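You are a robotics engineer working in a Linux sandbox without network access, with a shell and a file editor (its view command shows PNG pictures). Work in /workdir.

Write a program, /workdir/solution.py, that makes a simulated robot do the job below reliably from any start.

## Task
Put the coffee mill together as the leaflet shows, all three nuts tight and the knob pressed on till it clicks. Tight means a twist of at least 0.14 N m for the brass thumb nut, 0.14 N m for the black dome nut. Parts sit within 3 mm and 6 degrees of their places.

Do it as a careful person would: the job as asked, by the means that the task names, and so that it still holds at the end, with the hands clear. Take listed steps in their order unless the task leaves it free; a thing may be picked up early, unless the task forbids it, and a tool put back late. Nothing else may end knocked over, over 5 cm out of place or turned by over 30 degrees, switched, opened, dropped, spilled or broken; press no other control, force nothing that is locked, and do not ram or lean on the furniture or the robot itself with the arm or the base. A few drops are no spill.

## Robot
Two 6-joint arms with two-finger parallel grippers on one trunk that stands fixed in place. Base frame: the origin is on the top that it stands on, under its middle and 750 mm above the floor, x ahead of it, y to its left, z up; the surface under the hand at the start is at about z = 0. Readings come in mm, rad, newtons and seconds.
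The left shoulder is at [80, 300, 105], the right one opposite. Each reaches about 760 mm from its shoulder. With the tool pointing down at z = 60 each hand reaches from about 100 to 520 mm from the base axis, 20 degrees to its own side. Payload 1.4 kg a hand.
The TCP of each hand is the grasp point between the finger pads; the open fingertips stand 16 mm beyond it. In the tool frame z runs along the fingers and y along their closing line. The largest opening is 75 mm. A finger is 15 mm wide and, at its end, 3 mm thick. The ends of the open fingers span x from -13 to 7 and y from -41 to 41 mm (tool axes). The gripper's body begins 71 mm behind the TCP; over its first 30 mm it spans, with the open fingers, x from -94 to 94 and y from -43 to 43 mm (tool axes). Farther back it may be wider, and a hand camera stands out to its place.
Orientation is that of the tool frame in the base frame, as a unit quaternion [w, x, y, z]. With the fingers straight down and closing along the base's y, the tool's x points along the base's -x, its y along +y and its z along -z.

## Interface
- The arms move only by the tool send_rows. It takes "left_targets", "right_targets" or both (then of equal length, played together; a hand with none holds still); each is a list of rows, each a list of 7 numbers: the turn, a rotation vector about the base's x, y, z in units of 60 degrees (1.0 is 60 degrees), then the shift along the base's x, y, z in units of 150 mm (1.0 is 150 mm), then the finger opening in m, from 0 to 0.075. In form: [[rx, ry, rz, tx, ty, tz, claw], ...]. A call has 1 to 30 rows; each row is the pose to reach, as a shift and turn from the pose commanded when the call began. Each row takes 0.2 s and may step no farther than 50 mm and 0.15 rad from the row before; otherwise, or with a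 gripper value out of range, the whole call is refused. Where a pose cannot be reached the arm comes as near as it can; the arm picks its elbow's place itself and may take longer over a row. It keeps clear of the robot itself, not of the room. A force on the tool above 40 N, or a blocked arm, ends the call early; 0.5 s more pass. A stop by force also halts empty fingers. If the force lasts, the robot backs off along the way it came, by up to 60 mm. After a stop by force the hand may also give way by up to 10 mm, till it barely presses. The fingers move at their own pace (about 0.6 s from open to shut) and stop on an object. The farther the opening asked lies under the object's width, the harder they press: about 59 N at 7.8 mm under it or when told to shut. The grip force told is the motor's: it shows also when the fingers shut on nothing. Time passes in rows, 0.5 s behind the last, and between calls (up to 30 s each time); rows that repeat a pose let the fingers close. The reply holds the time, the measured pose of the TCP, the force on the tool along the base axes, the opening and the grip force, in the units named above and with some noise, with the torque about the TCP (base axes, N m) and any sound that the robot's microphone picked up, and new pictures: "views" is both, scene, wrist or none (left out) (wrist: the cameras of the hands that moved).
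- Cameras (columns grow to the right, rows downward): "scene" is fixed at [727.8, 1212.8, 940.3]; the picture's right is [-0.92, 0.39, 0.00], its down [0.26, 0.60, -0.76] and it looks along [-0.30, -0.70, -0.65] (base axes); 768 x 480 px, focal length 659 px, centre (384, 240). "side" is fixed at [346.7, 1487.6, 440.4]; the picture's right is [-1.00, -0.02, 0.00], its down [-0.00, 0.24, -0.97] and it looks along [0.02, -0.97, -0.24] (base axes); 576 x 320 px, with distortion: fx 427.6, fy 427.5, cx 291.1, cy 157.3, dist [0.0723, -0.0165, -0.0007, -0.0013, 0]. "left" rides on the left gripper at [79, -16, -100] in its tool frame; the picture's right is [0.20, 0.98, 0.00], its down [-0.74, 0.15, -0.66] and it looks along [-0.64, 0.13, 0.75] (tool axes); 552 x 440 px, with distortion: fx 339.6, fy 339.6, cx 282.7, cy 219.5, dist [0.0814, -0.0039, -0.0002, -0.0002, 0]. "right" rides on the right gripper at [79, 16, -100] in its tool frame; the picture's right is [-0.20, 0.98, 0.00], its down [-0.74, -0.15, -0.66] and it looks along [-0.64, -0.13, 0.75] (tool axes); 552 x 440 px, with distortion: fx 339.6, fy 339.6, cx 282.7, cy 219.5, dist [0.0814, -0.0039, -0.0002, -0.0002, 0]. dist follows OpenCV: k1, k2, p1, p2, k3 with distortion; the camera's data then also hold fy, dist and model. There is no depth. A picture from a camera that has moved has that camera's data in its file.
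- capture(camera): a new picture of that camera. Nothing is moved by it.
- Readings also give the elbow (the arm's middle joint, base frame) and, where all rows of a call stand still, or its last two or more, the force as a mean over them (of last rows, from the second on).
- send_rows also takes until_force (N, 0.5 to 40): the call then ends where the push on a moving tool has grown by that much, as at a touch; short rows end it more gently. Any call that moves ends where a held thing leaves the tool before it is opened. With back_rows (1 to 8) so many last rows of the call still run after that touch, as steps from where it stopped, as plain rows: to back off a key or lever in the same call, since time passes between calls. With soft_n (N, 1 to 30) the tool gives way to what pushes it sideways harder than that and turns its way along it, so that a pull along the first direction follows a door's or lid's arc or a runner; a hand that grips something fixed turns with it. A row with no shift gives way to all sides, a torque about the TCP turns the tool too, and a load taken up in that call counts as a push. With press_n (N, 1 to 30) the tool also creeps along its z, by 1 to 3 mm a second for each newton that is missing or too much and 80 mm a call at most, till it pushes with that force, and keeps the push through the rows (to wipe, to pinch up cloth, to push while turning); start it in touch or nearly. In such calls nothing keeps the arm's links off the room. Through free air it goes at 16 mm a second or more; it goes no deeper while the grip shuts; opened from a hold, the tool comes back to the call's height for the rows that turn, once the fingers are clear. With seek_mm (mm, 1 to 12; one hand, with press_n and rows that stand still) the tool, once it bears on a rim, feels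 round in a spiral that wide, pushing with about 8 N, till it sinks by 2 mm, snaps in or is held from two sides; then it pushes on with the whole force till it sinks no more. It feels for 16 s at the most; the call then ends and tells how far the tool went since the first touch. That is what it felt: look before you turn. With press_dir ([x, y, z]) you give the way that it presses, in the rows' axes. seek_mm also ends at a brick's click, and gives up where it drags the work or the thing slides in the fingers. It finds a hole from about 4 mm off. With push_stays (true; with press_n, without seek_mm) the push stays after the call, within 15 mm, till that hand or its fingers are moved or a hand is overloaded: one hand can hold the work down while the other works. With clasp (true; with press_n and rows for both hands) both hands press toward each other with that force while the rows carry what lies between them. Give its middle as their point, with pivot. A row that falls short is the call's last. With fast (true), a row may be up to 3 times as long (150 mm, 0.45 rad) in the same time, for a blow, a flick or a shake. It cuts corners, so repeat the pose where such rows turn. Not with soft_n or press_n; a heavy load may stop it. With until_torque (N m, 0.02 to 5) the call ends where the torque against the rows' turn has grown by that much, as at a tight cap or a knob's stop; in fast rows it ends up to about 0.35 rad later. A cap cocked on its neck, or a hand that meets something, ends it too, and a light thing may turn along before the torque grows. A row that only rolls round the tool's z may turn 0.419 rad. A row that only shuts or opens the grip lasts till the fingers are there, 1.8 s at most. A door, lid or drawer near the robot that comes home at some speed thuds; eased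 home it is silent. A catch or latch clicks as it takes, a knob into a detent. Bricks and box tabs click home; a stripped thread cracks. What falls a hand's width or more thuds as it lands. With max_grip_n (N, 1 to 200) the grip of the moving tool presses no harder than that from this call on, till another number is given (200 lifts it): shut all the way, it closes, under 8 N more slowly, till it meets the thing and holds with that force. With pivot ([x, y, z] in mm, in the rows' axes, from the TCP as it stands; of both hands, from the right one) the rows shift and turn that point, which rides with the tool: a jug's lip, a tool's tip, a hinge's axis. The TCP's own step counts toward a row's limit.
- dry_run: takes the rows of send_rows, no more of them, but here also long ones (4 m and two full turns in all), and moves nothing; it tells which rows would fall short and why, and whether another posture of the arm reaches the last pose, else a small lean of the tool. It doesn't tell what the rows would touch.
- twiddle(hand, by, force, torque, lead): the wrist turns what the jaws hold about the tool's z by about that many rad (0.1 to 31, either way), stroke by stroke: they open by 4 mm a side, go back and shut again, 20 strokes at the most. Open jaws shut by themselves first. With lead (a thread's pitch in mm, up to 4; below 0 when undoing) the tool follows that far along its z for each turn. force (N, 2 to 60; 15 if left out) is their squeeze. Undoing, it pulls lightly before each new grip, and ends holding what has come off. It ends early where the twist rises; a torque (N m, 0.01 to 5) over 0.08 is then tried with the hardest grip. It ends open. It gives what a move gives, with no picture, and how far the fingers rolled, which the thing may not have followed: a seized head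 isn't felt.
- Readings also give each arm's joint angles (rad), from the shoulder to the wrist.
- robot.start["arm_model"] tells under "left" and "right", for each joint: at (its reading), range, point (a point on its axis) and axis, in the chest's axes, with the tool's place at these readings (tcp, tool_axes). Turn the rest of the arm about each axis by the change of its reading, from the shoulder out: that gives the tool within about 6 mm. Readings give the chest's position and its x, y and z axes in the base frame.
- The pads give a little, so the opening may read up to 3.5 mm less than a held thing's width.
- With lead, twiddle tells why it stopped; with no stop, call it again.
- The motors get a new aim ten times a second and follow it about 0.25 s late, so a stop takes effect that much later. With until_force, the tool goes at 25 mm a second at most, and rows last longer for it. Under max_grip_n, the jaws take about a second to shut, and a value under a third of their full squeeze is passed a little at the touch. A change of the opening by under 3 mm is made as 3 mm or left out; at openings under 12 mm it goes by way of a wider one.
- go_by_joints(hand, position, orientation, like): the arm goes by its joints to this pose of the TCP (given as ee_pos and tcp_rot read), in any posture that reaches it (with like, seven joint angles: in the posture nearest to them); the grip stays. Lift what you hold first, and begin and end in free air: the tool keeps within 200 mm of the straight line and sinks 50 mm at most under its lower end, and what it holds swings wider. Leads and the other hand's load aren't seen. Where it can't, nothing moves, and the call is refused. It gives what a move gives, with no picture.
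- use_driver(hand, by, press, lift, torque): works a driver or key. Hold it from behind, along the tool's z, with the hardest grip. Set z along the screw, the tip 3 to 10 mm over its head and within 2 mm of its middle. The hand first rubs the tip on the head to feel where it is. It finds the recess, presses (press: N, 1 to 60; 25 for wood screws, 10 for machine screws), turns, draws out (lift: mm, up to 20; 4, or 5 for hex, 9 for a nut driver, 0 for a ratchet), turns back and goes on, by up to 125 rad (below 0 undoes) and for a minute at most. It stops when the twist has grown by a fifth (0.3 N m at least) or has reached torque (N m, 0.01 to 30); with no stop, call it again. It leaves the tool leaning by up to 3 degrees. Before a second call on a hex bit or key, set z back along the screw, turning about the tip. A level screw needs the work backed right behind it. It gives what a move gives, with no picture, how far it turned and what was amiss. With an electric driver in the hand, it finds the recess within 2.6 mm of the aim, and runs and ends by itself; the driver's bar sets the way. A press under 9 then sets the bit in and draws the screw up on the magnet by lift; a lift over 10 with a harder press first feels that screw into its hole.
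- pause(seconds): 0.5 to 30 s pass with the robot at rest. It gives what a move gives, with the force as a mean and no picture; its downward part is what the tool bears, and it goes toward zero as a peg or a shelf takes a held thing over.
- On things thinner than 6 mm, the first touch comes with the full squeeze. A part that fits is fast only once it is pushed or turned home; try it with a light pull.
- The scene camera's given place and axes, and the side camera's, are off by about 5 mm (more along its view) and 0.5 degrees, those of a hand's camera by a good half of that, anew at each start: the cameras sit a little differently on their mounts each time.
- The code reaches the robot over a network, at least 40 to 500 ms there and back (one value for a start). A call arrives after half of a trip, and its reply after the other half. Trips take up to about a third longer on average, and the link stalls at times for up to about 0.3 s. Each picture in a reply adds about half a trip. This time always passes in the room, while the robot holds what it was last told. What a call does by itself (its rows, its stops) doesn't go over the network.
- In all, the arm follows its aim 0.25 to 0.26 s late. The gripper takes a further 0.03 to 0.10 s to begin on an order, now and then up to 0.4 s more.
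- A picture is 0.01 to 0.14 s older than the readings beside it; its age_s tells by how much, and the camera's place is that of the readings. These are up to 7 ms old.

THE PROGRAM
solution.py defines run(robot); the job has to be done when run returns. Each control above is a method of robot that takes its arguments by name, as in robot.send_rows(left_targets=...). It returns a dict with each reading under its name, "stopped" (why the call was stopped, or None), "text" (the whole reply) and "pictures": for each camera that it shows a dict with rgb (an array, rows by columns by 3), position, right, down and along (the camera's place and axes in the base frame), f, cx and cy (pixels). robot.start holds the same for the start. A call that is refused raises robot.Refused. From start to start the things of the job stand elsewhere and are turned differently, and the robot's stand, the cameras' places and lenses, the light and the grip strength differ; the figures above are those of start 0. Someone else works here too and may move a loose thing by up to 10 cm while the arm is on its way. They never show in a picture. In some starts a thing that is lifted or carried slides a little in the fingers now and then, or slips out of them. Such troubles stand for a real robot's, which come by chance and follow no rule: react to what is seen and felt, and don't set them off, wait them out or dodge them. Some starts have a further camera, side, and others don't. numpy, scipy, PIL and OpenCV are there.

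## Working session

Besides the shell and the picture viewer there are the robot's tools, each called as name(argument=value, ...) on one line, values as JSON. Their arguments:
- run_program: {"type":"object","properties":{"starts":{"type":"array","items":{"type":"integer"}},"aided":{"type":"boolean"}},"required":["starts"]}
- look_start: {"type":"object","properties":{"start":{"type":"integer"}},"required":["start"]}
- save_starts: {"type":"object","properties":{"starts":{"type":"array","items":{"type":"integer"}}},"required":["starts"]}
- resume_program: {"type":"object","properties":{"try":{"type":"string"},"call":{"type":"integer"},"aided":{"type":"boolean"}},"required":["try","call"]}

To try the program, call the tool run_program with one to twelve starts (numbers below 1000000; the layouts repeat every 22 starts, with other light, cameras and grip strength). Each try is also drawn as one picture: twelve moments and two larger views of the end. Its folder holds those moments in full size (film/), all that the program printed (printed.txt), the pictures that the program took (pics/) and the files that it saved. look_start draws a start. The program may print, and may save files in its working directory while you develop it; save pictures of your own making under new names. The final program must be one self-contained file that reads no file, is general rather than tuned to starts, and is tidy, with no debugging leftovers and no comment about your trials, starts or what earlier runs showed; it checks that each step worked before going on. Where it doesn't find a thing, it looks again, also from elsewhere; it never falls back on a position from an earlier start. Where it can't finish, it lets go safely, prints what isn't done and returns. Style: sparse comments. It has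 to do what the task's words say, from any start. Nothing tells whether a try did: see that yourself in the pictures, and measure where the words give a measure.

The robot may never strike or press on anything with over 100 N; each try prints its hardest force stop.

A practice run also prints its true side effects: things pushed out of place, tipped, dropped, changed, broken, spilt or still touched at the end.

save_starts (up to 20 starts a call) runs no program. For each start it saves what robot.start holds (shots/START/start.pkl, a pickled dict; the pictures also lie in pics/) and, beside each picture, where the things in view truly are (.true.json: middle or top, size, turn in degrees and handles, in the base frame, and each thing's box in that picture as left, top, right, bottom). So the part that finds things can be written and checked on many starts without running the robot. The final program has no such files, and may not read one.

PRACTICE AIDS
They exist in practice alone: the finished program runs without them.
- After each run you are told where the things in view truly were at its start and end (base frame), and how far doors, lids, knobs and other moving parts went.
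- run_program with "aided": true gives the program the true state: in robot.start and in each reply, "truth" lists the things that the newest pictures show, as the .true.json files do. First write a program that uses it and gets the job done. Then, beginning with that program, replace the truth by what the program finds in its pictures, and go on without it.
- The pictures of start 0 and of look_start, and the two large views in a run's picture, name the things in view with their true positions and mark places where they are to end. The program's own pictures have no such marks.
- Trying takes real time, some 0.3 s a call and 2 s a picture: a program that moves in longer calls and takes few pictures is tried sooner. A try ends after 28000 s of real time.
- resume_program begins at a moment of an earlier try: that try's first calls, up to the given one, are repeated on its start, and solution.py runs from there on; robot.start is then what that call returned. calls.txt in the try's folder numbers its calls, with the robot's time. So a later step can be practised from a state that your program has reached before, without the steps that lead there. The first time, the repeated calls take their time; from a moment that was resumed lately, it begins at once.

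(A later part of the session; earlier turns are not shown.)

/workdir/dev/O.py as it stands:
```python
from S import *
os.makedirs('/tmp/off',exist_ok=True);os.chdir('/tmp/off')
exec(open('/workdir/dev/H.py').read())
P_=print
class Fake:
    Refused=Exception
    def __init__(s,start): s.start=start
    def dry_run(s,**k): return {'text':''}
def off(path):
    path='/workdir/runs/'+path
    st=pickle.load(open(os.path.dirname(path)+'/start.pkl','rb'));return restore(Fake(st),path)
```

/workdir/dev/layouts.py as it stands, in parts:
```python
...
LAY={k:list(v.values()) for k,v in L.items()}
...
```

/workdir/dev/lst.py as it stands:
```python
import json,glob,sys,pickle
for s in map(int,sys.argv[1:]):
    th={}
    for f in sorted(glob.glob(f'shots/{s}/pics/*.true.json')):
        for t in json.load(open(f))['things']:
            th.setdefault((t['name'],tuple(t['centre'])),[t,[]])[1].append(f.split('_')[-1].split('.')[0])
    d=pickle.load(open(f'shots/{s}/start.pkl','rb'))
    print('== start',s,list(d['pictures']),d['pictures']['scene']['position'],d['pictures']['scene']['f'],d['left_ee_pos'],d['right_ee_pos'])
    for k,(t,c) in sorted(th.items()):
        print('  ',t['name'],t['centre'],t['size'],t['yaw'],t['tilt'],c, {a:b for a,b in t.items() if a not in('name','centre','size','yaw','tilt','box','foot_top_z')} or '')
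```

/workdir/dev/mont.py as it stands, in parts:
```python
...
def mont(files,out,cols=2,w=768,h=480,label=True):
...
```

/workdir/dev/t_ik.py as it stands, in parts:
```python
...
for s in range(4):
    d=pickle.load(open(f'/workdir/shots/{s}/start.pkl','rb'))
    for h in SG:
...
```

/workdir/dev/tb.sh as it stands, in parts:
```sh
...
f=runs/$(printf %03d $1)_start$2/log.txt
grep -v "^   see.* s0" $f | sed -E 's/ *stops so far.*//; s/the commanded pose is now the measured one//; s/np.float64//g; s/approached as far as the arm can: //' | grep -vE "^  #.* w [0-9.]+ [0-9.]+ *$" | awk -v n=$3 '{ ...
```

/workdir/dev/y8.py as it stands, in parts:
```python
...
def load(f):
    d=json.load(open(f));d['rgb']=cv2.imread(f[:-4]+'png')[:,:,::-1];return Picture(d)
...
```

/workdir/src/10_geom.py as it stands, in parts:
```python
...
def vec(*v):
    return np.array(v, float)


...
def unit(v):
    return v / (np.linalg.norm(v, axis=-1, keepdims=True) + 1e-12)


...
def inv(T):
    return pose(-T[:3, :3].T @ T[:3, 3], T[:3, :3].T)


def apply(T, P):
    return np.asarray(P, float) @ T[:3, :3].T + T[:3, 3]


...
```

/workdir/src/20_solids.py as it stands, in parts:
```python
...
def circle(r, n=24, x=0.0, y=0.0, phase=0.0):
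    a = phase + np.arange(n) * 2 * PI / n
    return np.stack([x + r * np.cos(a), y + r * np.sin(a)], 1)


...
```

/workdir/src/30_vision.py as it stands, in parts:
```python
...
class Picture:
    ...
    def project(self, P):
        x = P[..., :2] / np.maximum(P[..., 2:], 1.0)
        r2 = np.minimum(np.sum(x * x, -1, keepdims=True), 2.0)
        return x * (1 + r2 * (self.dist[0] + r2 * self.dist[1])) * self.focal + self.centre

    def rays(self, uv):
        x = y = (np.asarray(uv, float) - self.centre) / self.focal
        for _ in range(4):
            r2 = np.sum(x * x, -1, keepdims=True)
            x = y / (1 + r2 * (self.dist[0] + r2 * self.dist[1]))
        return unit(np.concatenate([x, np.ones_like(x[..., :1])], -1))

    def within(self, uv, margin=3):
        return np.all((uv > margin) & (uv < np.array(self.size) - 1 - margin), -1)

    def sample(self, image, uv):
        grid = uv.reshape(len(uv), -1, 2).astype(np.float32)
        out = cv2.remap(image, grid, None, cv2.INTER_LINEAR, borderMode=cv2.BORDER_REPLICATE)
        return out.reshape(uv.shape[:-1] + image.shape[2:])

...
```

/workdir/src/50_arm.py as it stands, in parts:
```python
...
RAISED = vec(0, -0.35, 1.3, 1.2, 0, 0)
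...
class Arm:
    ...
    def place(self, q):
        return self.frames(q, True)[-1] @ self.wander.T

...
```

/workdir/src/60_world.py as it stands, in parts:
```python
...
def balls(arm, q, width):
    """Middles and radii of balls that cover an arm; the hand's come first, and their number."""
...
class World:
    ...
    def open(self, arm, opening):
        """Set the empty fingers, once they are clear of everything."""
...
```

```bash
cd /workdir && grep -v "^   see" runs/029_start241/log.txt | sed -E 's/ *stops so far.*//; s/np.float64//g' | cut -c1-190 | head -70
```

```text
  note ('easel', 'worth 1.11', array([520., -12., 131.]), 'yaw -133 tilt 0', None)
  note ('body', 'worth 0.71', array([400., 214.,  47.]), 'yaw 119 tilt 0', (array([ 5.,  1., -0.]), 124.0, 0))
  note ('drawer', 'worth 0.73', array([435., 446.,  21.]), 'yaw -62 tilt 0', (array([ 12., -16.,  -0.]), -57.0, 0))
  note ('hopper', 'worth 0.60', array([553., 611.,  23.]), 'yaw 112 tilt 0', (array([12., -6., -0.]), 113.0, 0))
  note ('lid', 'worth 0.64', array([ 57., 132.,   7.]), 'yaw -3 tilt 0', (array([20.,  1., -0.]), 140.0, 0))
  inspect ('NOTHING', 'block', array([193., 201.,   6.]), (array([ 6., -1., -1.]), -104.0, 0), 17)
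  inspect ('NOTHING', 'crank', array([254.,  45.,  12.]), (array([ 9., -5.,  0.]), 174.0, 0), 19)
  inspect ('NOTHING', 'crank', array([254.,  45.,  12.]), (array([ 9., -5.,  0.]), 174.0, 0), 19)
  inspect ('NOTHING', 'crank', array([254.,  45.,  12.]), (array([ 9., -5.,  0.]), 174.0, 0), 19)
  note ('wheel', 'worth 0.55', array([ 200., -117.,    5.]), 'yaw 1 tilt 0', (array([ 7., -5., -0.]), -175.0, 0))
  inspect ('NOTHING', 'ring', array([ 205., -117.,   10.]), (array([  -5., -494.,   -1.]), 74.0, 0), 21)
  note ('knob', 'worth 0.63', array([688., 346.,  13.]), 'yaw -3 tilt 80', (array([ 3., -3.,  0.]), 177.0, 81))
  inspect ('NOTHING', 'dome', array([-32., -24.,  10.]), (array([-266., -305.,    0.]), -159.0, 0), 24)
  note ('nut 1', 'worth 0.69', array([623., 528.,   7.]), 'yaw 0 tilt 0', (array([ 9., -0., -1.]), 119.0, 0))
  note ('nut 2', 'worth 0.78', array([546., 284.,   7.]), 'yaw 0 tilt 0', (array([11., -4., -1.]), -147.0, 0))
  follow_up (0, ['block', 'spindle', 'crank', 'ring', 'dome'], 28, 'real 108')
  inspect ('NOTHING', 'block', array([195., 200.,   6.]), (array([ 8., -2., -1.]), -104.0, 0), 31)
  inspect ('NOTHING', 'crank', array([255.,  46.,  12.]), (array([10., -4.,  0.]), 174.0, 0), 31)
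  inspect ('NOTHING', 'crank', array([255.,  46.,  12.]), (array([10., -4.,  0.]), 174.0, 0), 31)
  inspect ('NOTHING', 'crank', array([255.,  46.,  12.]), (array([10., -4.,  0.]), 174.0, 0), 31)
  follow_up (1, ['block', 'spindle', 'crank', 'ring', 'dome'], 31, 'real 117')
  inspect ('NOTHING', 'block', array([195., 199.,   6.]), None, 34)
  inspect ('NOTHING', 'crank', array([255.,  46.,  12.]), (array([10., -4.,  0.]), 174.0, 0), 34)
  inspect ('NOTHING', 'crank', array([255.,  46.,  12.]), (array([10., -4.,  0.]), 174.0, 0), 34)
  inspect ('NOTHING', 'crank', array([255.,  46.,  12.]), (array([10., -4.,  0.]), 174.0, 0), 34)
  inspect ('NOTHING', 'ring', array([ 85., 369.,  11.]), (array([-125.,   -8.,   -0.]), 74.0, 0), 37)
  note ('dome', 'worth 0.71', array([243., 281.,  10.]), 'yaw -2 tilt 0', (array([ 9., -0., -0.]), -159.0, 0))
  follow_up (2, ['block', 'spindle', 'crank', 'ring'], 40, 'real 148')
  inspect ('NOTHING', 'crank', array([ 99., 349.,  12.]), (array([-146.,  299.,   -0.]), 174.0, 0), 45)
  inspect ('NOTHING', 'crank', array([ 98., 356.,  11.]), (array([-147.,  306.,   -1.]), 174.0, 0), 45)
  follow_up (3, ['block', 'spindle', 'crank', 'ring'], 45, 'real 190')
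  inspect ('NOTHING', 'block', array([177., 187.,  12.]), (array([-10., -15.,   5.]), -104.0, 0), 48)
  inspect ('NOTHING', 'crank', array([231.,  31.,  17.]), (array([-14., -19.,   5.]), 174.0, 0), 48)
  follow_up (4, ['block', 'spindle', 'crank', 'ring'], 48, 'real 255')
  inspect ('NOTHING', 'block', array([196., 202.,   7.]), (array([ 9.,  0., -0.]), -104.0, 0), 51)
  inspect ('NOTHING', 'crank', array([253.,  48.,  13.]), (array([ 8., -2.,  1.]), 174.0, 0), 51)
  inspect ('NOTHING', 'crank', array([ 66., 208.,  11.]), (array([-179.,  158.,   -1.]), 174.0, 0), 53)
  inspect ('NOTHING', 'crank', array([ 66., 208.,  11.]), (array([-179.,  158.,   -1.]), 174.0, 0), 53)
  note ('ring', 'worth 0.57', array([220., 377.,  11.]), 'yaw 75 tilt 0', (array([10., -0., -0.]), 74.0, 0))
  follow_up (5, ['block', 'spindle', 'crank'], 55, 'real 306')
  follow_up (6, ['block', 'spindle', 'crank'], 57, 'real 310')
  inspect ('NOTHING', 'crank', array([100., 271.,  12.]), (array([-145.,  221.,   -0.]), 174.0, 0), 62)
  follow_up (7, ['block', 'spindle', 'crank'], 62, 'real 325')
  inspect ('NOTHING', 'block', array([197., 201.,   6.]), (array([10., -1., -1.]), -104.0, 0), 65)
  inspect ('NOTHING', 'crank', array([254.,  48.,  11.]), (array([ 9., -2., -1.]), 174.0, 0), 65)
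  inspect ('NOTHING', 'crank', array([254.,  48.,  11.]), (array([ 9., -2., -1.]), 174.0, 0), 65)
  follow_up (8, ['block', 'spindle', 'crank'], 65, 'real 335')
  follow_up (9, ['block', 'spindle', 'crank'], 67, 'real 341')
  inspect ('NOTHING', 'block', array([198., 201.,   8.]), (array([11., -1.,  1.]), -104.0, 0), 69)
  inspect ('NOTHING', 'crank', array([261.,  47.,  12.]), (array([16., -3., -0.]), 174.0, 0), 69)
  follow_up (10, ['block', 'spindle', 'crank'], 69, 'real 347')
  follow_up (11, ['block', 'spindle', 'crank'], 71, 'real 351')
  inspect ('NOTHING', 'crank', array([143., 420.,  15.]), (array([-102.,  370.,    3.]), 174.0, 0), 77)
  inspect ('NOTHING', 'crank', array([ 42., 259.,  11.]), (array([-203.,  209.,   -1.]), 174.0, 0), 80)
  follow_up (12, ['block', 'spindle', 'crank'], 80, 'real 382')
  inspect ('NOTHING', 'crank', array([254.,  49.,  11.]), (array([ 9., -1., -1.]), 174.0, 0), 83)
  inspect ('NOTHING', 'crank', array([254.,  49.,  11.]), (array([ 9., -1., -1.]), 174.0, 0), 83)
  inspect ('NOTHING', 'crank', array([ 71., 208.,  11.]), (array([-174.,  158.,   -1.]), 174.0, 0), 83)
  follow_up (13, ['block', 'spindle', 'crank'], 83, 'real 393')
  follow_up (14, ['block', 'spindle', 'crank'], 85, 'real 397')
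  follow_up (15, ['block', 'spindle', 'crank'], 87, 'real 402')
  inspect ('NOTHING', 'crank', array([254.,  44.,  12.]), (array([ 9., -6., -0.]), 174.0, 0), 90)
  inspect ('NOTHING', 'crank', array([ 133., -313.,   13.]), (array([-112., -363.,    1.]), 174.0, 0), 94)
  inspect ('NOTHING', 'crank', array([ 136., -323.,   13.]), (array([-109., -373.,    1.]), 174.0, 0), 94)
  follow_up (16, ['block', 'spindle', 'crank'], 94, 'real 430')
  inspect ('NOTHING', 'crank', array([256.,  51.,  11.]), (array([11.,  1., -1.]), 174.0, 0), 96)
  inspect ('NOTHING', 'crank', array([256.,  51.,  11.]), (array([11.,  1., -1.]), 174.0, 0), 96)
  inspect ('NOTHING', 'crank', array([256.,  51.,  11.]), (array([11.,  1., -1.]), 174.0, 0), 96)
  follow_up (17, ['block', 'spindle', 'crank'], 96, 'real 435')
  inspect ('NOTHING', 'crank', array([267.,  47.,  10.]), (array([22., -3., -2.]), 174.0, 0), 98)
```

```bash
cd /workdir && grep -E "^  #" runs/029_start245/log.txt | sed -E 's/ *stops so far.*//; s/np.float64//g' | cut -c1-260 | head -20; ls runs/029_start245 | head -30; tail -3 runs/029_start245/log.txt | cut -c1-300
```

```text
  #52 send t218 n28 l [209.2, 236.0, 496.3] F [0.0, 0.3, 3.8] T [0.0, 0.06, 0.02] w 75.1 0.0  left hand out of reach, approached as far as the arm can: row 3 (row 3: the arm can't take that pose from this posture; short by 24.0 mm and 0.122 rad)
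  #167 send t654 n19 r [384.7, -346.9, 381.4] F [-2.0, 2.0, 4.2] T [-0.22, 0.02, -0.15] w 75.1 0.0 stopped in row 17 (right hand): the force on the tool passed its limit at 50 N (the readings are from after the stop); the commanded pose is now the measured one
  #169 send t657 n9 r [389.4, -342.4, 388.5] F [-0.8, 2.6, 3.8] T [-0.24, -0.04, -0.08] w 75.1 0.1 stopped in row 9 (right hand): the force on the tool passed its limit at 41 N (the readings are from after the stop); the commanded pose is now the measured one
  #171 send t660 n9 r [391.4, -340.3, 390.4] F [-1.3, 2.9, 2.5] T [-0.23, -0.16, -0.01] w 75.1 0.0 stopped in row 9 (right hand): the force on the tool passed its limit at 41 N (the readings are from after the stop); the commanded pose is now the measured one
  #173 send t663 n9 r [392.9, -338.9, 392.0] F [-1.6, 2.4, 2.5] T [-0.51, 0.11, -0.11] w 75.1 0.0 stopped in row 9 (right hand): the force on the tool passed its limit at 40 N (the readings are from after the stop); the commanded pose is now the measured one
arm.pkl
calls.txt
ck_survey.pkl
film
film.png
log.txt
o
pics
printed.txt
solution.py
start.pkl
!! TROUBLE the right arm is held up
== CK survey call 174 t 664.2 real 597
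final eas[6 6] bod[1 5] dra[2 4] hop[2 6] lid[1 2] spi[1 2] rin[1 3] whe[2 3] kno[3 5] dom[1 3] nut[0 3] nut[3 6]
```

```bash
cd /workdir && ls runs/029_start245/film; python - <<'E'
import pickle,numpy as np
np.set_printoptions(precision=2,suppress=True,linewidth=200)
A=pickle.load(open('runs/029_start245/arm.pkl','rb'))
for a in A:
    if 160<=a[0]<=170: print(a[0],a[1],'from',a[2],'to',a[5],'goal',a[4][-1],len(a[4]),a[6])
E
grep -E "note|LOST" runs/029_start245/log.txt | head -3
```

```text
00_0s.png
01_24s.png
02_65s.png
03_99s.png
04_151s.png
05_184s.png
06_230s.png
07_293s.png
08_371s.png
09_476s.png
10_594s.png
11_664s.png
160 left from [ 0.88  0.47  1.3   0.83 -0.64  1.83] to [ 1.1  -0.35  1.3   1.2   0.    0.  ] goal [ 1.1  -0.35  1.3   1.2   0.    0.  ] 18 True
161 right from [-0.49 -0.34  1.28  1.21 -0.   -0.  ] to [-1.12 -0.45  1.93  1.43  0.56 -0.88] goal [-1.13 -0.45  1.93  1.43  0.56 -0.89] 16 True
163 right from [-1.12 -0.45  1.93  1.43  0.56 -0.88] to [-0.5  -0.35  1.3   1.21  0.   -0.01] goal [-0.5  -0.35  1.3   1.2   0.    0.  ] 16 True
164 left from [ 1.1  -0.35  1.3   1.2   0.    0.  ] to [-0.12  0.53  1.19  0.62 -0.05  1.83] goal [-0.12  0.53  1.19  0.62 -0.05  1.83] 22 True
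166 left from [-0.12  0.53  1.19  0.62 -0.05  1.83] to [ 1.09 -0.35  1.31  1.2   0.01  0.  ] goal [ 1.1  -0.35  1.3   1.2   0.    0.  ] 22 True
168 right from [-0.5  -0.35  1.3   1.21  0.   -0.01] to [-0.46 -0.28  1.42  1.08  0.38 -1.45] goal [-0.47 -0.06  1.63  1.34  0.33 -1.95] 19 False
170 right from [-0.46 -0.28  1.42  1.08  0.38 -1.45] to [-0.45 -0.28  1.43  1.04  0.42 -1.52] goal [-0.47 -0.06  1.63  1.34  0.33 -1.95] 9 False
  note ('easel', 'worth 0.93', array([469., -31., 131.]), 'yaw -137 tilt 0', None)
  note ('body', 'worth 0.67', array([290., 369.,  46.]), 'yaw -11 tilt 0', (array([ 8.,  5., -1.]), -11.0, 0))
  note ('drawer', 'worth 0.73', array([370., 150.,  21.]), 'yaw 54 tilt 0', (array([ 5.,  5., -0.]), 54.0, 0))
```

View /workdir/runs/029_start245/film.png

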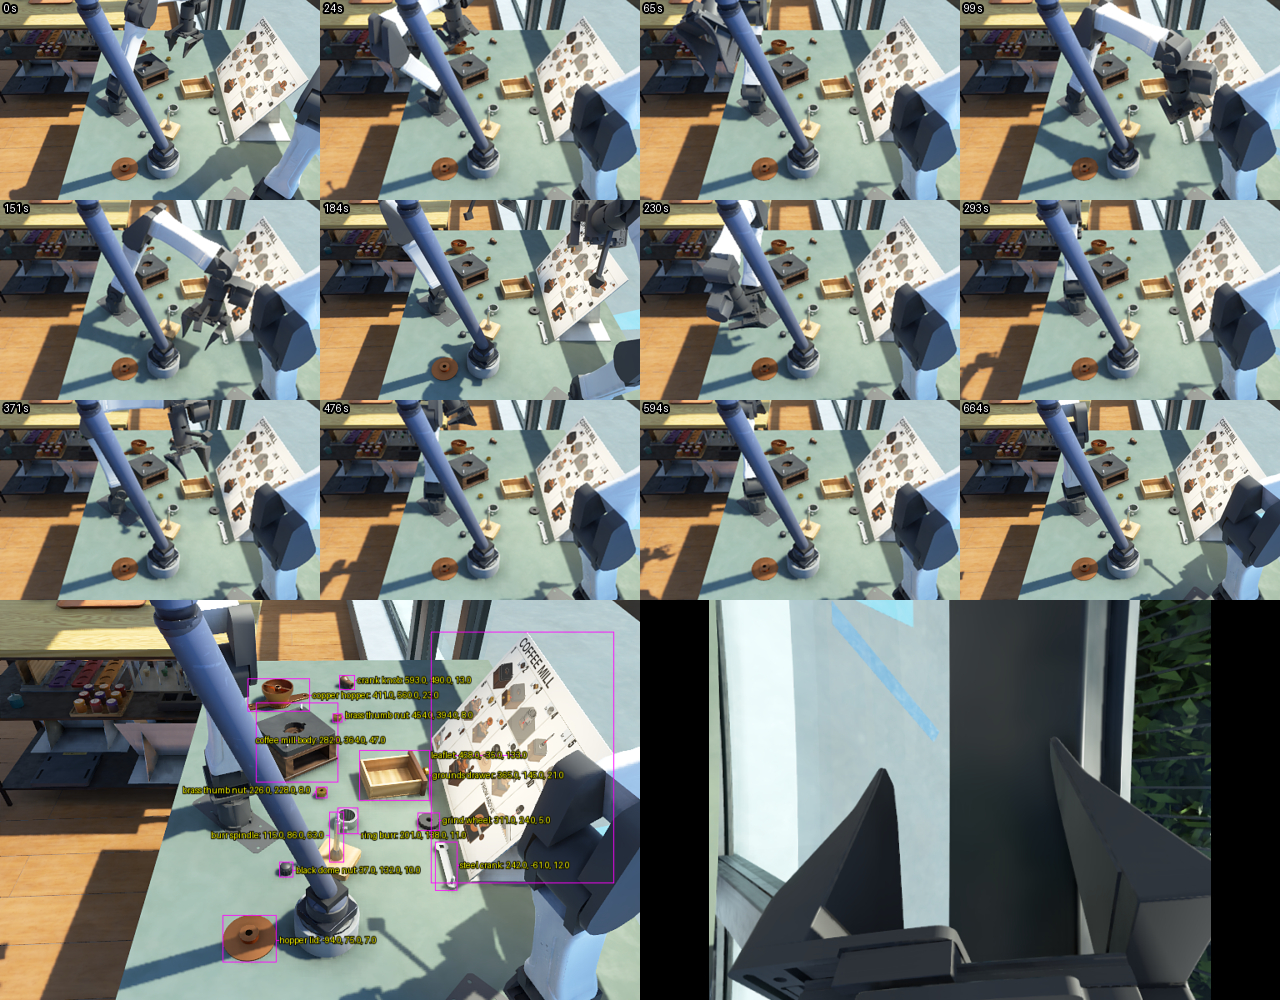

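```bash
cd /workdir && ls runs/029_start245/pics | tail -5; cat dev/mont.py; sed -n 165,176p runs/029_start245/calls.txt | cut -c1-300; python dev/lst.py 3 | head -30; python -c "
import json;d=json.load(open('shots/3/pics/000_scene.json'));print(d)"
```

```text
199_right.png
202_left.json
202_left.png
213_scene.json
213_scene.png
import sys,cv2,numpy as np
def mont(files,out,cols=2,w=768,h=480,label=True):
    ims=[]
    for f in files:
        im=cv2.imread(f) if isinstance(f,str) else f
        s=min(w/im.shape[1],h/im.shape[0])
        im=cv2.resize(im,None,fx=s,fy=s,interpolation=cv2.INTER_AREA if s<1 else cv2.INTER_CUBIC)
        c=np.zeros((h,w,3),np.uint8); c[:im.shape[0],:im.shape[1]]=im[:h,:w]
        if label and isinstance(f,str): cv2.putText(c,f[-40:],(3,14),0,0.45,(0,255,255),1)
        ims.append(c)
    while len(ims)%cols: ims.append(np.zeros((h,w,3),np.uint8))
    cv2.imwrite(out,np.vstack([np.hstack(ims[i:i+cols]) for i in range(0,len(ims),cols)]))
if __name__=='__main__':
    mont(sys.argv[5:],sys.argv[1],int(sys.argv[2]),int(sys.argv[3]),int(sys.argv[4]))
165 642.8 s capture
166 649.5 s send_rows
167 653.5 s send_rows
168 654.4 s go_by_joints
169 656.6 s send_rows
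170 657.5 s go_by_joints
171 659.9 s send_rows
172 660.7 s go_by_joints
173 663.4 s send_rows
174 664.2 s go_by_joints
175 664.4 s capture
== start 3 ['scene', 'right', 'left', 'side'] [-425.3  206.7  836.7] 556.9 [397.6, 296.7, 116.1] [306.9, -297.1, 123.7]
   black dome nut [37.0, 132.0, 10.0] [22.0, 22.0, 20.0] 118.0 0 ['left', 'right', 'scene', 'side'] 
   brass thumb nut [226.0, 228.0, 8.0] [22.0, 22.0, 15.0] -44.0 0 ['left', 'right', 'scene', 'side'] 
   brass thumb nut [454.0, 394.0, 8.0] [22.0, 22.0, 15.0] 147.0 0 ['left', 'right', 'scene', 'side'] 
   burr spindle [115.0, 86.0, 63.0] [25.0, 25.0, 113.0] -163.0 0 ['left', 'right', 'scene', 'side'] 
   coffee mill body [282.0, 364.0, 47.0] [140.0, 138.0, 93.0] -11.0 0 ['left', 'right', 'scene', 'side'] 
   copper hopper [411.0, 560.0, 23.0] [127.0, 127.0, 46.0] 111.0 0 ['left', 'right', 'scene', 'side'] 
   crank knob [593.0, 490.0, 13.0] [29.0, 29.0, 40.0] -92.0 81 ['left', 'right', 'scene', 'side'] 
   grind wheel [311.0, 24.0, 5.0] [40.0, 40.0, 10.0] -104.0 0 ['left', 'right', 'scene', 'side'] 
   grounds drawer [365.0, 145.0, 21.0] [104.0, 136.0, 42.0] 54.0 0 ['left', 'right', 'scene', 'side'] 
   hopper lid [-94.0, 75.0, 7.0] [82.0, 82.0, 14.0] 134.0 0 ['left', 'right', 'scene', 'side'] 
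   leaflet [458.0, -35.0, 133.0] [420.0, 193.0, 265.0] -136.0 0 ['left', 'right', 'scene', 'side'] 
   ring burr [201.0, 138.0, 11.0] [53.0, 42.0, 22.0] -145.0 0 ['left', 'right', 'scene', 'side'] 
   spindle block [115.0, 86.0, 7.0] [70.0, 70.0, 14.0] -163.0 0 ['left', 'right', 'scene', 'side'] 
   steel crank [242.0, -61.0, 12.0] [106.0, 24.0, 24.0] -135.0 0 ['left', 'right', 'scene', 'side'] 
{'position': [-425.3, 206.7, 836.7], 'right': [-0.0151, -0.9999, 0.0], 'down': [-0.7947, 0.012, -0.6069], 'along': [0.6068, -0.0091, -0.7948], 'f': 556.9, 'cx': 384.0, 'cy': 240.0, 'age_s': 0.088}
```

View /workdir/runs/029_start245/film/11_664s.png

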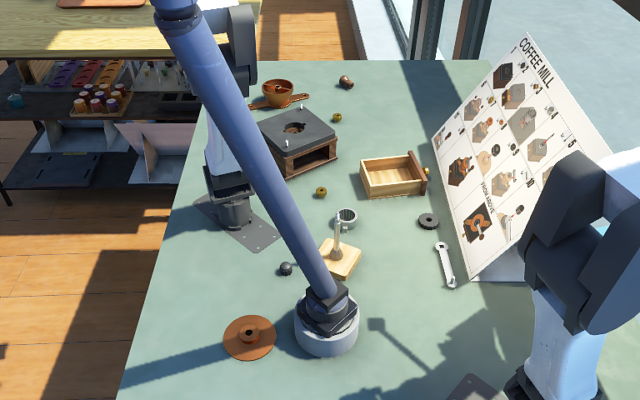

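```bash
cd /workdir && cat runs/029_start245/pics/213_scene.json; python dev/mont.py /tmp/m.png 2 768 480 runs/029_start245/pics/213_scene.png shots/3/pics/000_side.png runs/029_start245/pics/199_right.png shots/3/pics/000_right.png; cat shots/3/pics/000_side.json; cat runs/029_start245/pics/199_right.json
```

```text
{"position": [-339.0, -315.6, 687.4], "right": [0.6933, -0.7207, 0.0], "down": [-0.4786, -0.4604, -0.7477], "along": [0.5388, 0.5183, -0.6641], "f": 614.3, "cx": 384.0, "cy": 240.0, "age_s": 0.103}{"position": [-841.2, -310.8, 582.8], "right": [0.4635, -0.8861, 0.0], "down": [-0.3515, -0.1838, -0.918], "along": [0.8134, 0.4254, -0.3966], "f": 427.6, "cx": 291.1, "cy": 157.3, "fy": 427.5, "dist": [0.0723, -0.0165, -0.0007, -0.0013, 0], "model": "radial", "age_s": 0.091}{"position": [214.6, -335.2, 338.0], "right": [0.7028, -0.553, 0.4474], "down": [-0.6975, -0.6594, 0.2806], "along": [0.1399, -0.5092, -0.8492], "f": 339.6, "cx": 282.7, "cy": 219.5, "fy": 339.6, "dist": [0.0814, -0.0039, -0.0002, -0.0002, 0], "model": "radial", "age_s": 0.104}
```

View /tmp/m.png

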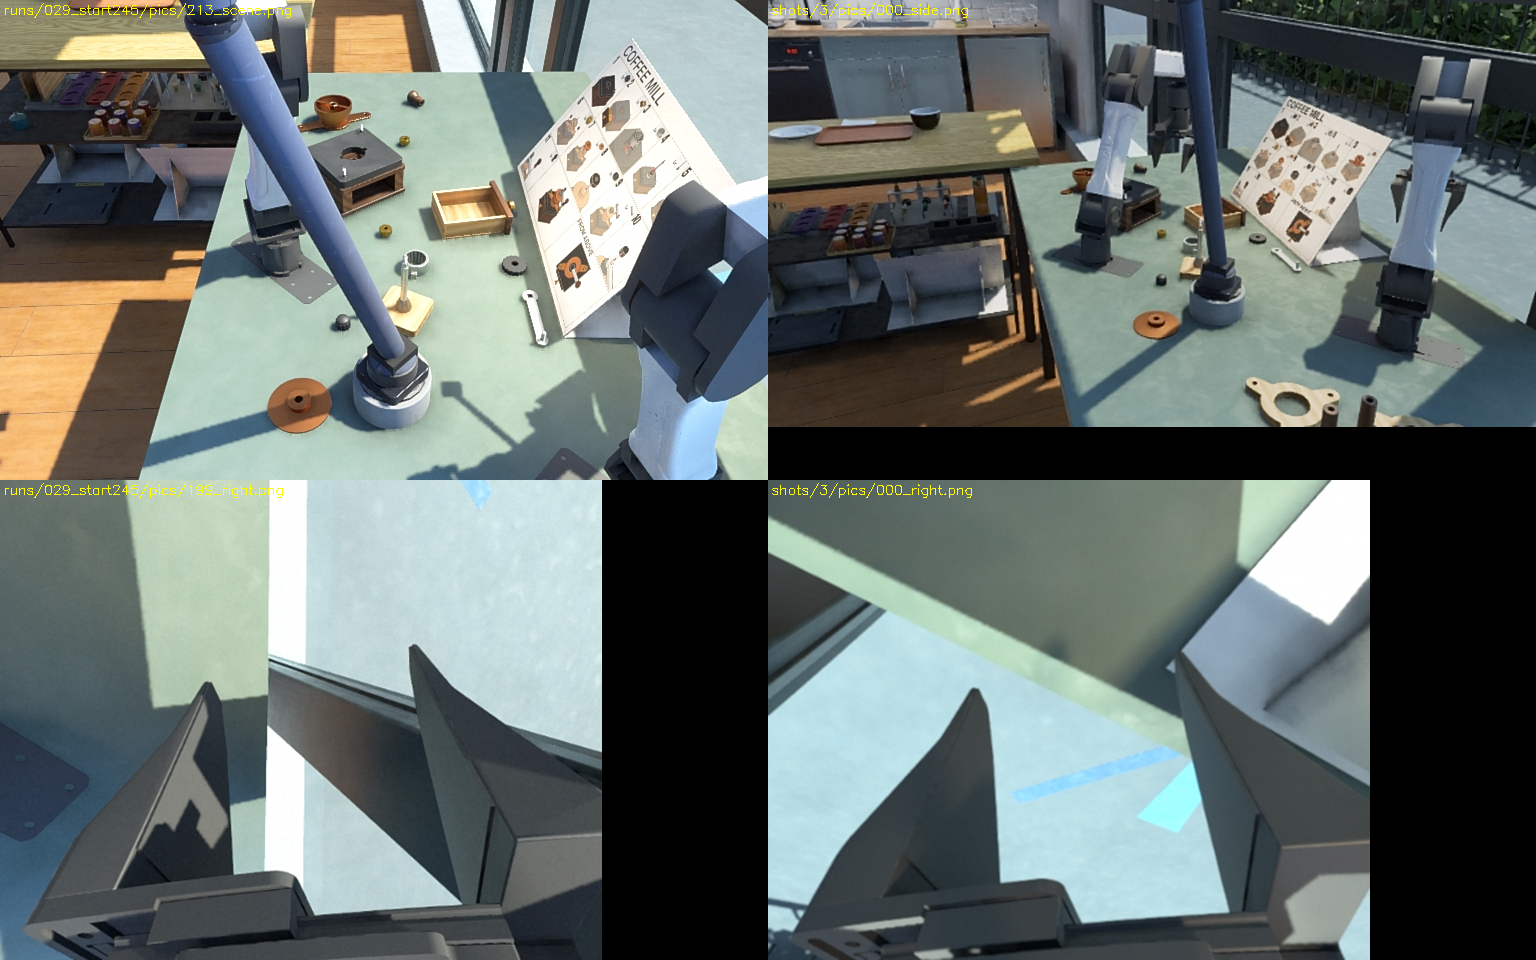

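```bash
cd /workdir && cat src/30_vision.py | sed -n 1,75p; cat dev/S.py | head -40; cat dev/layouts.py | cut -c1-200 | head -12
```

```text
# ---------------------------------------------------------------- pictures

class Picture:
    def __init__(self, data):
        self.rgb = np.ascontiguousarray(data["rgb"])
        self.size = self.rgb.shape[1::-1]
        self.focal = vec(data["f"], data.get("fy", data["f"]))
        self.centre = vec(data["cx"], data["cy"])
        self.dist = np.array(data.get("dist", np.zeros(5)), float)
        u, _, v = np.linalg.svd(np.array([data["right"], data["down"], data["along"]], float).T)
        self.given = pose(data["position"], u @ v)
        self.tone = cv2.GaussianBlur(np.log(self.rgb.astype(np.float32) + 24), (0, 0), 0.6)
        self.maps = {}

    def project(self, P):
        x = P[..., :2] / np.maximum(P[..., 2:], 1.0)
        r2 = np.minimum(np.sum(x * x, -1, keepdims=True), 2.0)
        return x * (1 + r2 * (self.dist[0] + r2 * self.dist[1])) * self.focal + self.centre

    def rays(self, uv):
        x = y = (np.asarray(uv, float) - self.centre) / self.focal
        for _ in range(4):
            r2 = np.sum(x * x, -1, keepdims=True)
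            x = y / (1 + r2 * (self.dist[0] + r2 * self.dist[1]))
        return unit(np.concatenate([x, np.ones_like(x[..., :1])], -1))

    def within(self, uv, margin=3):
        return np.all((uv > margin) & (uv < np.array(self.size) - 1 - margin), -1)

    def sample(self, image, uv):
        grid = uv.reshape(len(uv), -1, 2).astype(np.float32)
        out = cv2.remap(image, grid, None, cv2.INTER_LINEAR, borderMode=cv2.BORDER_REPLICATE)
        return out.reshape(uv.shape[:-1] + image.shape[2:])

    def edge_maps(self, slack):
        """For each of 12 directions, how near each pixel is to an edge of that direction."""
        if 0 not in self.maps:
            gx, gy = (cv2.Sobel(self.tone, -1, i, 1 - i, scale=1 / 8) for i in (1, 0))
            xx, yy, xy = (cv2.GaussianBlur((a * b).mean(2), (0, 0), 0.6) for a, b in ((gx, gx), (gy, gy), (gx, gy)))
            power, angle = np.hypot(xx - yy, 2 * xy), 0.5 * np.arctan2(2 * xy, xx - yy)
            crest = np.minimum(power / (cv2.dilate(power, np.ones((3, 3))) + 1e-9), 1)
            strength = power / (power + FAINT ** 2) * crest
            self.maps[0] = [(strength * np.exp(-(wrap(angle - k * PI / 12, PI) / 0.27) ** 2)).astype(np.float32)
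                            for k in range(12)]
        if slack not in self.maps:
            disc = cv2.getStructuringElement(cv2.MORPH_ELLIPSE, (2 * slack + 1,) * 2)
            near = np.array([cv2.GaussianBlur(cv2.dilate(m, disc), (0, 0), 0.4 + 0.5 * slack) for m in self.maps[0]])
            self.maps[slack] = near - 0.8 * near.mean(0)
        return self.maps[slack]


FAINT = 0.018


class Outline:
    """The visible edge points of a solid that lies at pose T in a picture's camera axes."""

    def __init__(self, pic, solid, T, screens=(), most=500):
        k, rim = solid.outline(inv(T)[:3, 3])
        self.pic, self.P, self.T = pic, solid.P[k], solid.T[k]
        uv, _, scale = self.place(T)
        weight = solid.length[k] * scale * np.where(rim, 1.0, 0.6)
        self.whole = weight.sum()
        C = apply(T, self.P)
        keep = np.flatnonzero(pic.within(uv) & (C[:, 2] > 20) & (scale > 0.15 * pic.focal[0] / C[:, 2]))
        for other, at, grow in screens:
            back = inv(at)
            keep = keep[~other.hides(apply(back, C[keep]), back[:3, 3], grow)]
        skip = max(1, -(-len(keep) // most))
        keep = keep[::skip]
        self.index, self.P, self.T, self.weight = k[keep], self.P[keep], self.T[keep], weight[keep] * skip
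        self.shown = self.weight.sum()

    def place(self, T):
        C = apply(T, self.P)
import glob as _g,pickle,time,sys,os
for _f in sorted(_g.glob('/workdir/src/*.py')): exec(compile(open(_f).read(),_f,'exec'))
np.set_printoptions(precision=2,suppress=True,linewidth=200)
from mont import mont
def draw(pic,items,zoom=2,crop=None,gamma=.7,flip=True,label=None):
    im=(255*(pic.rgb[:,:,::-1]/255.)**gamma).astype('uint8');pts=[]
    for solid,T,*scr in items:
        o=Outline(pic,solid,T,scr[0] if scr else (),most=2000);pts.append(o.place(T)[0])
    P=np.vstack(pts) if pts else np.zeros((0,2))
    if crop is None: crop=(0,0,*pic.size)
    elif isinstance(crop,int):
        if not len(P): return np.zeros((50,50,3),'uint8')
        lo=np.maximum(P.min(0)-crop,0).astype(int);hi=(P.max(0)+crop).astype(int);crop=(*lo,*hi)
    im=im[crop[1]:crop[3],crop[0]:crop[2]]
    if zoom>20: zoom=zoom/max(im.shape[:2])
    im=cv2.resize(im,None,fx=zoom,fy=zoom,interpolation=cv2.INTER_CUBIC)
    for k,p in enumerate(pts):
        for u,v in (p-crop[:2]+.5)*zoom-.5: cv2.circle(im,(int(round(u)),int(round(v))),0,[(0,0,255),(0,255,0),(255,0,255),(0,255,255),(255,255,0)][k%5],-1)
    im=im[::-1,::-1].copy() if flip else im
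    if label: cv2.putText(im,str(label),(3,14),0,.5,(0,255,255),1)
    return im
def rectify(pic,T,o,a,b,ra,rb,s=4,grid=10,gamma=.7):
    A,B=np.meshgrid(np.arange(ra[0],ra[1],1/s),np.arange(rb[1],rb[0],-1/s))
    uv=pic.project(apply(T,vec(*o)+A[...,None]*vec(*a)+B[...,None]*vec(*b))).astype(np.float32)
    im=cv2.remap((255*(pic.rgb[:,:,::-1]/255.)**gamma).astype('uint8'),uv,None,cv2.INTER_CUBIC)
    for x in range(int(np.ceil(ra[0]/grid))*grid,int(ra[1]),grid):
        for y in range(int(np.ceil(rb[0]/grid))*grid,int(rb[1])+1,grid):
            cv2.drawMarker(im,(int((x-ra[0])*s),int((rb[1]-y)*s)),(0,0,255) if x and y else (0,255,0),0,3)
        if x%(2*grid)==0: cv2.putText(im,str(x),(int((x-ra[0])*s)-8,im.shape[0]-3),0,.33,(0,255,255))
    for y in range(int(np.ceil(rb[0]/grid))*grid,int(rb[1])+1,grid): cv2.putText(im,str(y),(0,int((rb[1]-y)*s)+3),0,.33,(0,255,255))
    return im
def coarse(pic,solid,T,cov,screens=(),reach=45,n=4,rolls=(0,)):
    c=apply(T,solid.middle);uv=pic.project(c);c0=[]
    for a in rolls:
        T1=turned(T,unit(c)*a,c);o=Outline(pic,solid,T1,screens,200)
        for s,d in peaks(o.slide(T1,reach,2),n):
            c0.append((s,turned(T1,np.cross(unit(c),pic.rays(uv+d)),np.zeros(3))))
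    c0.sort(key=lambda x:-x[0])
    return max((Fit(pic,solid,T1,T1,cov,screens) for s,T1 in c0[:n]),key=lambda f:f.score)
def boot(pic,solid,T,screens=(),n=30,mm=9,deg=3,seed=0,reach=60):
import json,glob,pickle,numpy as np,cv2
L={}
for s in range(40):
    for t in json.load(open(f'/workdir/shots/{s}/pics/000_scene.true.json'))['things']:
        L.setdefault(s%22,{})[(t['name'],tuple(t['centre']))]=t
LAY={k:list(v.values()) for k,v in L.items()}
if __name__=='__main__':
    ims=[]
    S=0.27
    for k in range(22):
        im=np.full((290,380,3),255,np.uint8)
        P=lambda x,y:(int((900-y)*S),int((850-x)*S))
```

```bash
cd /workdir && cat > dev/g1.py <<'E'
from S import *
import pickle,layouts,mont
ims=[]
for k in range(22):
    out=np.zeros((330,330,3),np.uint8)
    g=(np.arange(330)-165)*7.
    P=np.dstack([*np.meshgrid(-g+150,-g+100,indexing='ij'),np.zeros((330,330))])
    for s,c in ((k,'side'),(k+22,'scene'),(k,'scene')):
        try: st=pickle.load(open(f'/workdir/shots/{s}/start.pkl','rb')); pic=Picture(st['pictures'][c])
        except Exception as e: continue
        C=apply(inv(pic.given),P); uv=pic.project(C); ok=pic.within(uv)&(C[...,2]>50)
        out[ok]=pic.sample(pic.rgb.astype(np.float32),uv)[ok][:,::-1]
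    f=lambda x,y:(int(165-(y-100)/7),int(165-(x-150)/7))
    for p in ((0,0),(80,300),(80,-300),(385,-347)): cv2.circle(out,f(*p),3,(0,0,255),-1)
    cv2.putText(out,str(k),(3,14),0,.5,(0,255,255),1); ims.append(out)
mont.mont(ims,'/tmp/m.png',6,330,330)
E
cd dev && OMP_NUM_THREADS=1 python g1.py
```

```text
(no output)
```

View /tmp/m.png

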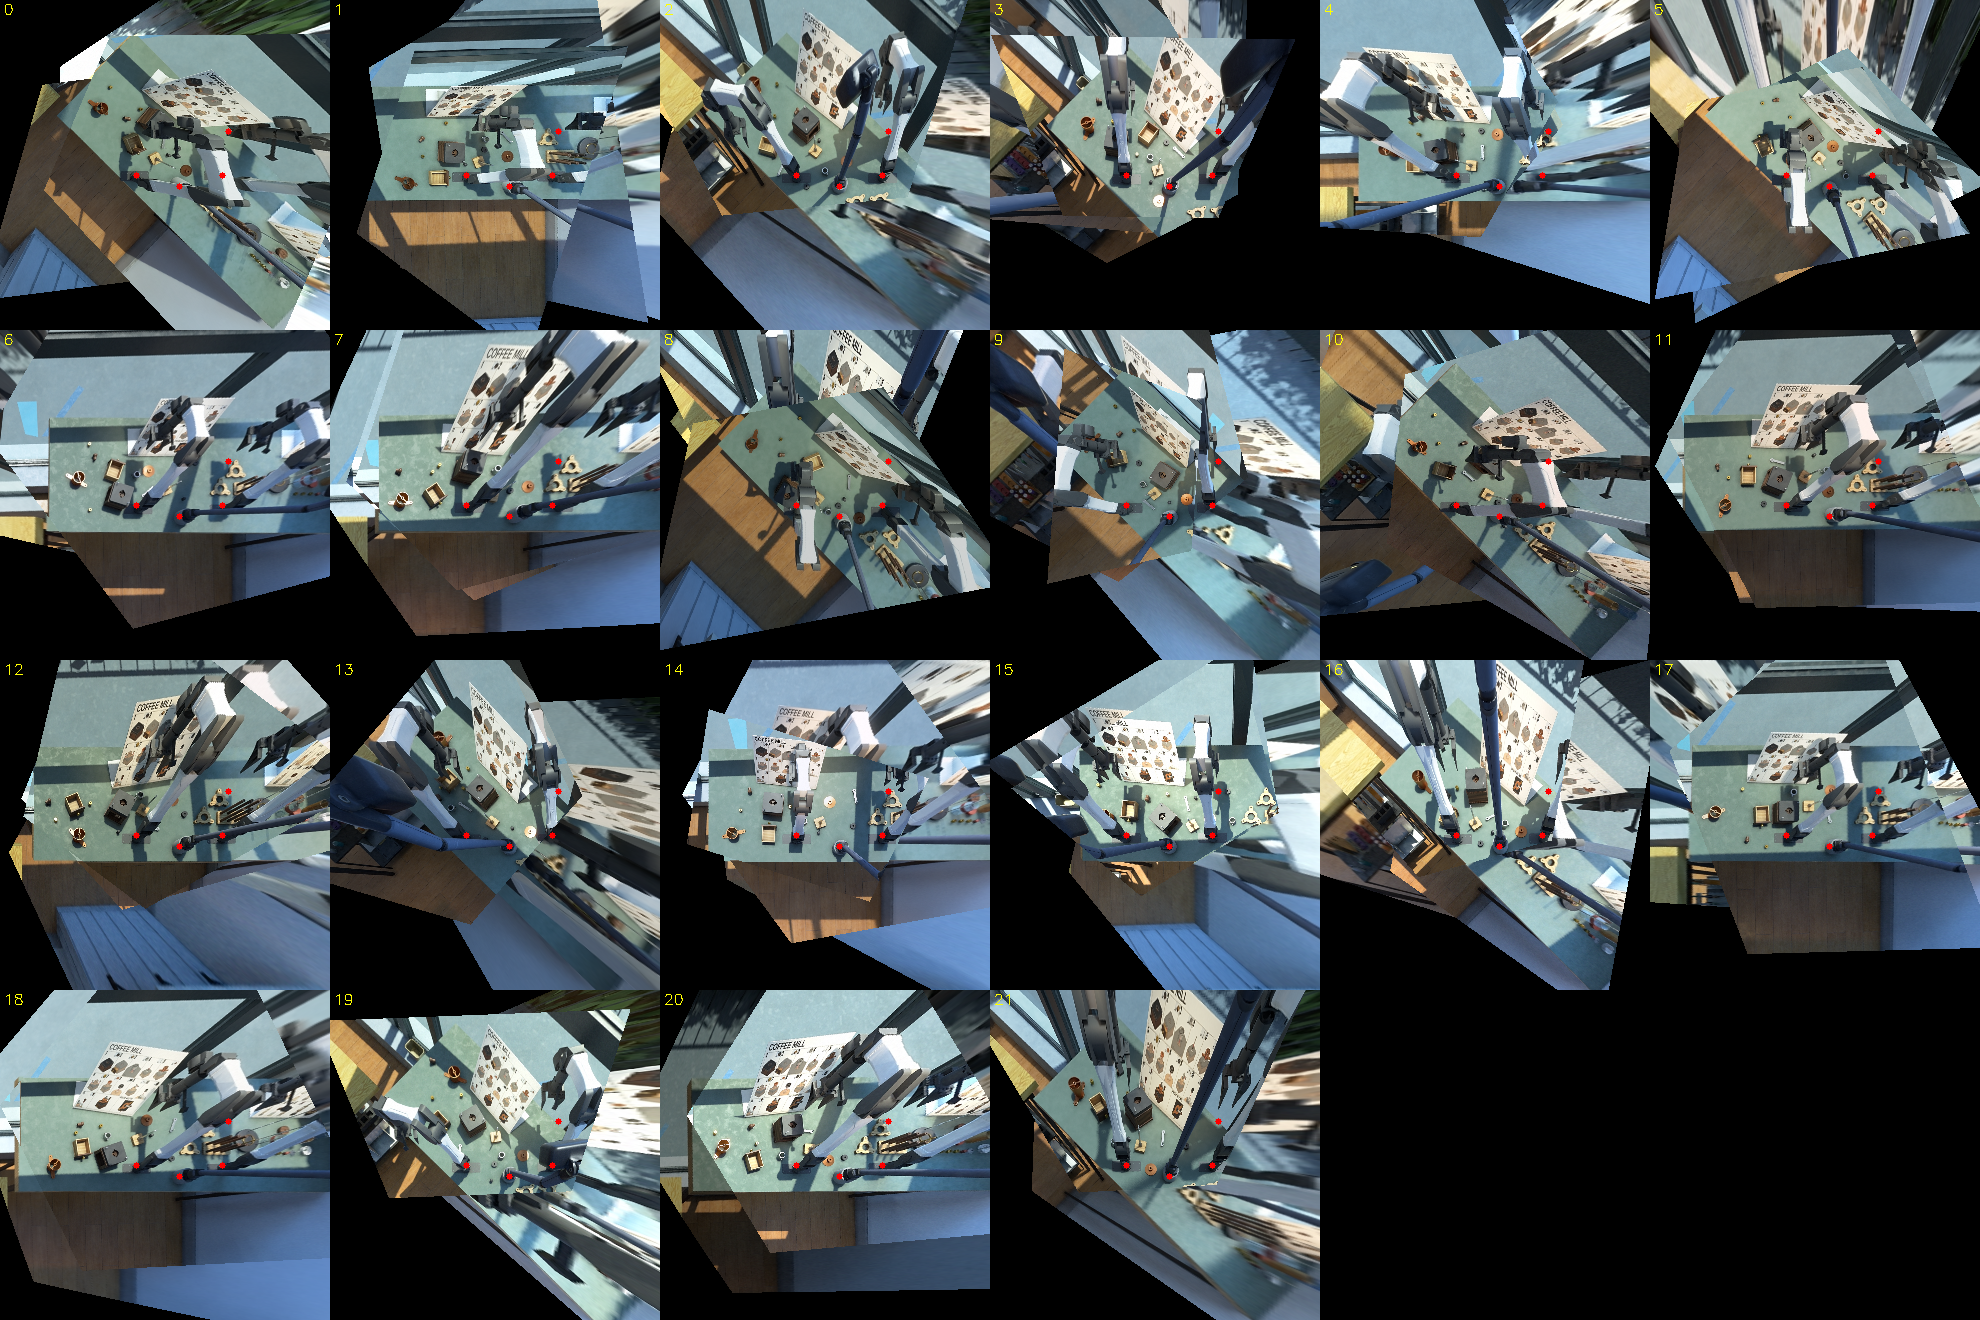

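```bash
cd /workdir/dev && cat > g2.py <<'E'
from O import *
w=off('029_start245/ck_survey.pkl');a=w.right
n=unit(vec(1,-1,0))
for q in (a.rest,RAISED+vec(-.785,0,0,0,0,0),vec(-0.46,-0.28,1.42,1.08,0.38,-1.45),vec(-0.45,-0.28,1.43,1.04,0.42,-1.52),vec(-1.12,-0.45,1.93,1.43,0.56,-0.88)):
    P,r,_=balls(a,q,75);k=np.argmax(P@n+r);print(a.place(q)[:3,3],'max along normal',P[k]@n+r[k],P[k],r[k])
import json
d=json.load(open('/workdir/runs/029_start245/pics/199_right.json'));d['rgb']=cv2.imread('/workdir/runs/029_start245/pics/199_right.png')[:,:,::-1];p=Picture(d)
def at(p,uv,z):
    r=p.given[:3,:3]@p.rays(uv);return p.given[:3,3]+r*(z-p.given[2,3])/r[2]
for uv,z in (((246,10),0),((243,350),0),((281,10),-750),((278,350),-750)): x=at(p,uv,z);print(x,x@n)
d=json.load(open('/workdir/runs/029_start245/pics/213_scene.json'));d['rgb']=cv2.imread('/workdir/runs/029_start245/pics/213_scene.png')[:,:,::-1];p=Picture(d)
for uv,z in (((590,73),0),((300,72),0),((138,478),0),((245,120),0),((420,0),-750),((445,68),-750),((485,68),-750)): x=at(p,uv,z);print(x,x@n,x@unit(vec(1,1,0)))
import layouts
for k in range(22):
    e=[x for x in layouts.LAY[k] if x['name']=='leaflet'];b=[x for x in layouts.LAY[k] if x['name']=='coffee mill body'][0]
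    st=pickle.load(open(f'/workdir/shots/{k}/start.pkl','rb'))
    print(k,[(x['centre'],x['yaw']) for x in e],st['left_ee_pos'],st['right_ee_pos'])
E
OMP_NUM_THREADS=1 python g2.py
```

```text
[ 297.68 -429.85  376.  ] max along normal 540.3733797572647 [ 291.85 -472.35  372.47] 0.0
[ 251.59 -491.44  376.  ] max along normal 540.6723570668494 [ 234.04 -530.59  372.47] 0.0
[ 383.54 -346.19  383.06] max along normal 561.7537670195455 [ 337.11 -430.46  454.75] 19.0
[ 389.82 -339.45  391.11] max along normal 563.3042681693179 [ 341.31 -428.45  455.32] 19.0
[ 235.77 -394.44  226.68] max along normal 509.18998354488457 [ 205.17 -488.06  295.19] 19.0
[ 368.32 -353.01    0.  ] 510.05924880658415
[ 126.98 -631.18    0.  ] 536.1031357037373
[ 806.51 -453.79 -750.  ] 891.1630745415913
[   18.91 -1428.15  -750.  ] 1023.2288607658
[1005.57  283.76    0.  ] 510.3979337373843 911.6893681388859
[520.82 795.29   0.  ] -194.07984470674933 930.6245149734851
[-284.39  137.41    0.  ] -298.2614518101758 -103.92746530068652
[291.87 707.89   0.  ] -294.1739585367183 706.9391743654359
[2622.52 2219.08 -750.  ] 285.27675754919153 3423.5307143395394
[2005.27 1504.   -750.  ] 354.45679741606654 2481.4291167554984
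[2147.96 1355.67 -750.  ] 560.2356736805557 2477.44161531309
0 [([609.0, 32.0, 133.0], -130.0)] [397.9, 296.8, 101.3] [388.9, -220.4, 119.2]
1 [] [393.6, 296.9, 112.4] [397.0, -296.6, 118.9]
2 [([598.0, 88.0, 133.0], -128.0)] [188.5, 629.1, 109.8] [387.4, -220.7, 119.1]
3 [([458.0, -35.0, 133.0], -136.0)] [397.6, 296.7, 116.1] [306.9, -297.1, 123.7]
4 [([549.0, 258.0, 133.0], -95.0)] [397.1, 297.3, 109.5] [397.4, -296.7, 117.7]
5 [([550.0, -15.0, 133.0], -134.0)] [397.4, 296.4, 113.6] [307.9, -297.1, 121.9]
6 [([527.0, 165.0, 133.0], -89.0)] [398.1, 296.8, 126.8] [396.5, -296.5, 118.8]
7 [([523.0, 281.0, 133.0], -94.0)] [393.5, 297.1, 112.4] [396.8, -296.6, 118.7]
8 [([530.0, -30.0, 133.0], -131.0)] [396.9, 296.2, 115.9] [305.7, -296.7, 124.0]
9 [([554.0, -21.0, 133.0], -131.0)] [396.7, 296.9, 118.3] [306.7, -297.4, 121.6]
10 [([558.0, -34.0, 133.0], -132.0)] [396.9, 296.6, 118.0] [302.4, -297.2, 125.8]
11 [([561.0, 344.0, 133.0], -92.0)] [394.1, 296.9, 112.6] [395.3, -296.7, 120.4]
12 [([534.0, 280.0, 133.0], -81.0)] [397.1, 297.1, 122.2] [398.0, -297.0, 125.7]
13 [([530.0, 9.0, 133.0], -138.0)] [396.4, 296.4, 111.5] [387.5, -220.9, 119.4]
14 [([530.0, 362.0, 133.0], -97.0)] [396.5, 296.9, 110.2] [397.4, -296.6, 118.3]
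15 [([530.0, 94.0, 133.0], -95.0)] [396.1, 296.7, 113.7] [398.0, -296.4, 117.3]
16 [([499.0, -77.0, 133.0], -132.0)] [397.4, 296.3, 115.4] [292.6, -375.0, 123.8]
17 [([535.0, 379.0, 133.0], -91.0)] [396.7, 296.7, 110.1] [396.5, -296.8, 118.7]
18 [] [395.8, 296.4, 111.8] [394.6, -296.5, 120.4]
19 [([513.0, 63.0, 133.0], -140.0)] [187.8, 629.4, 108.3] [388.1, -220.5, 118.1]
20 [([539.0, 467.0, 133.0], -84.0)] [397.1, 296.4, 110.1] [396.6, -296.6, 118.7]
21 [([509.0, -3.0, 133.0], -133.0)] [397.9, 296.5, 122.4] [305.3, -297.3, 125.2]
```

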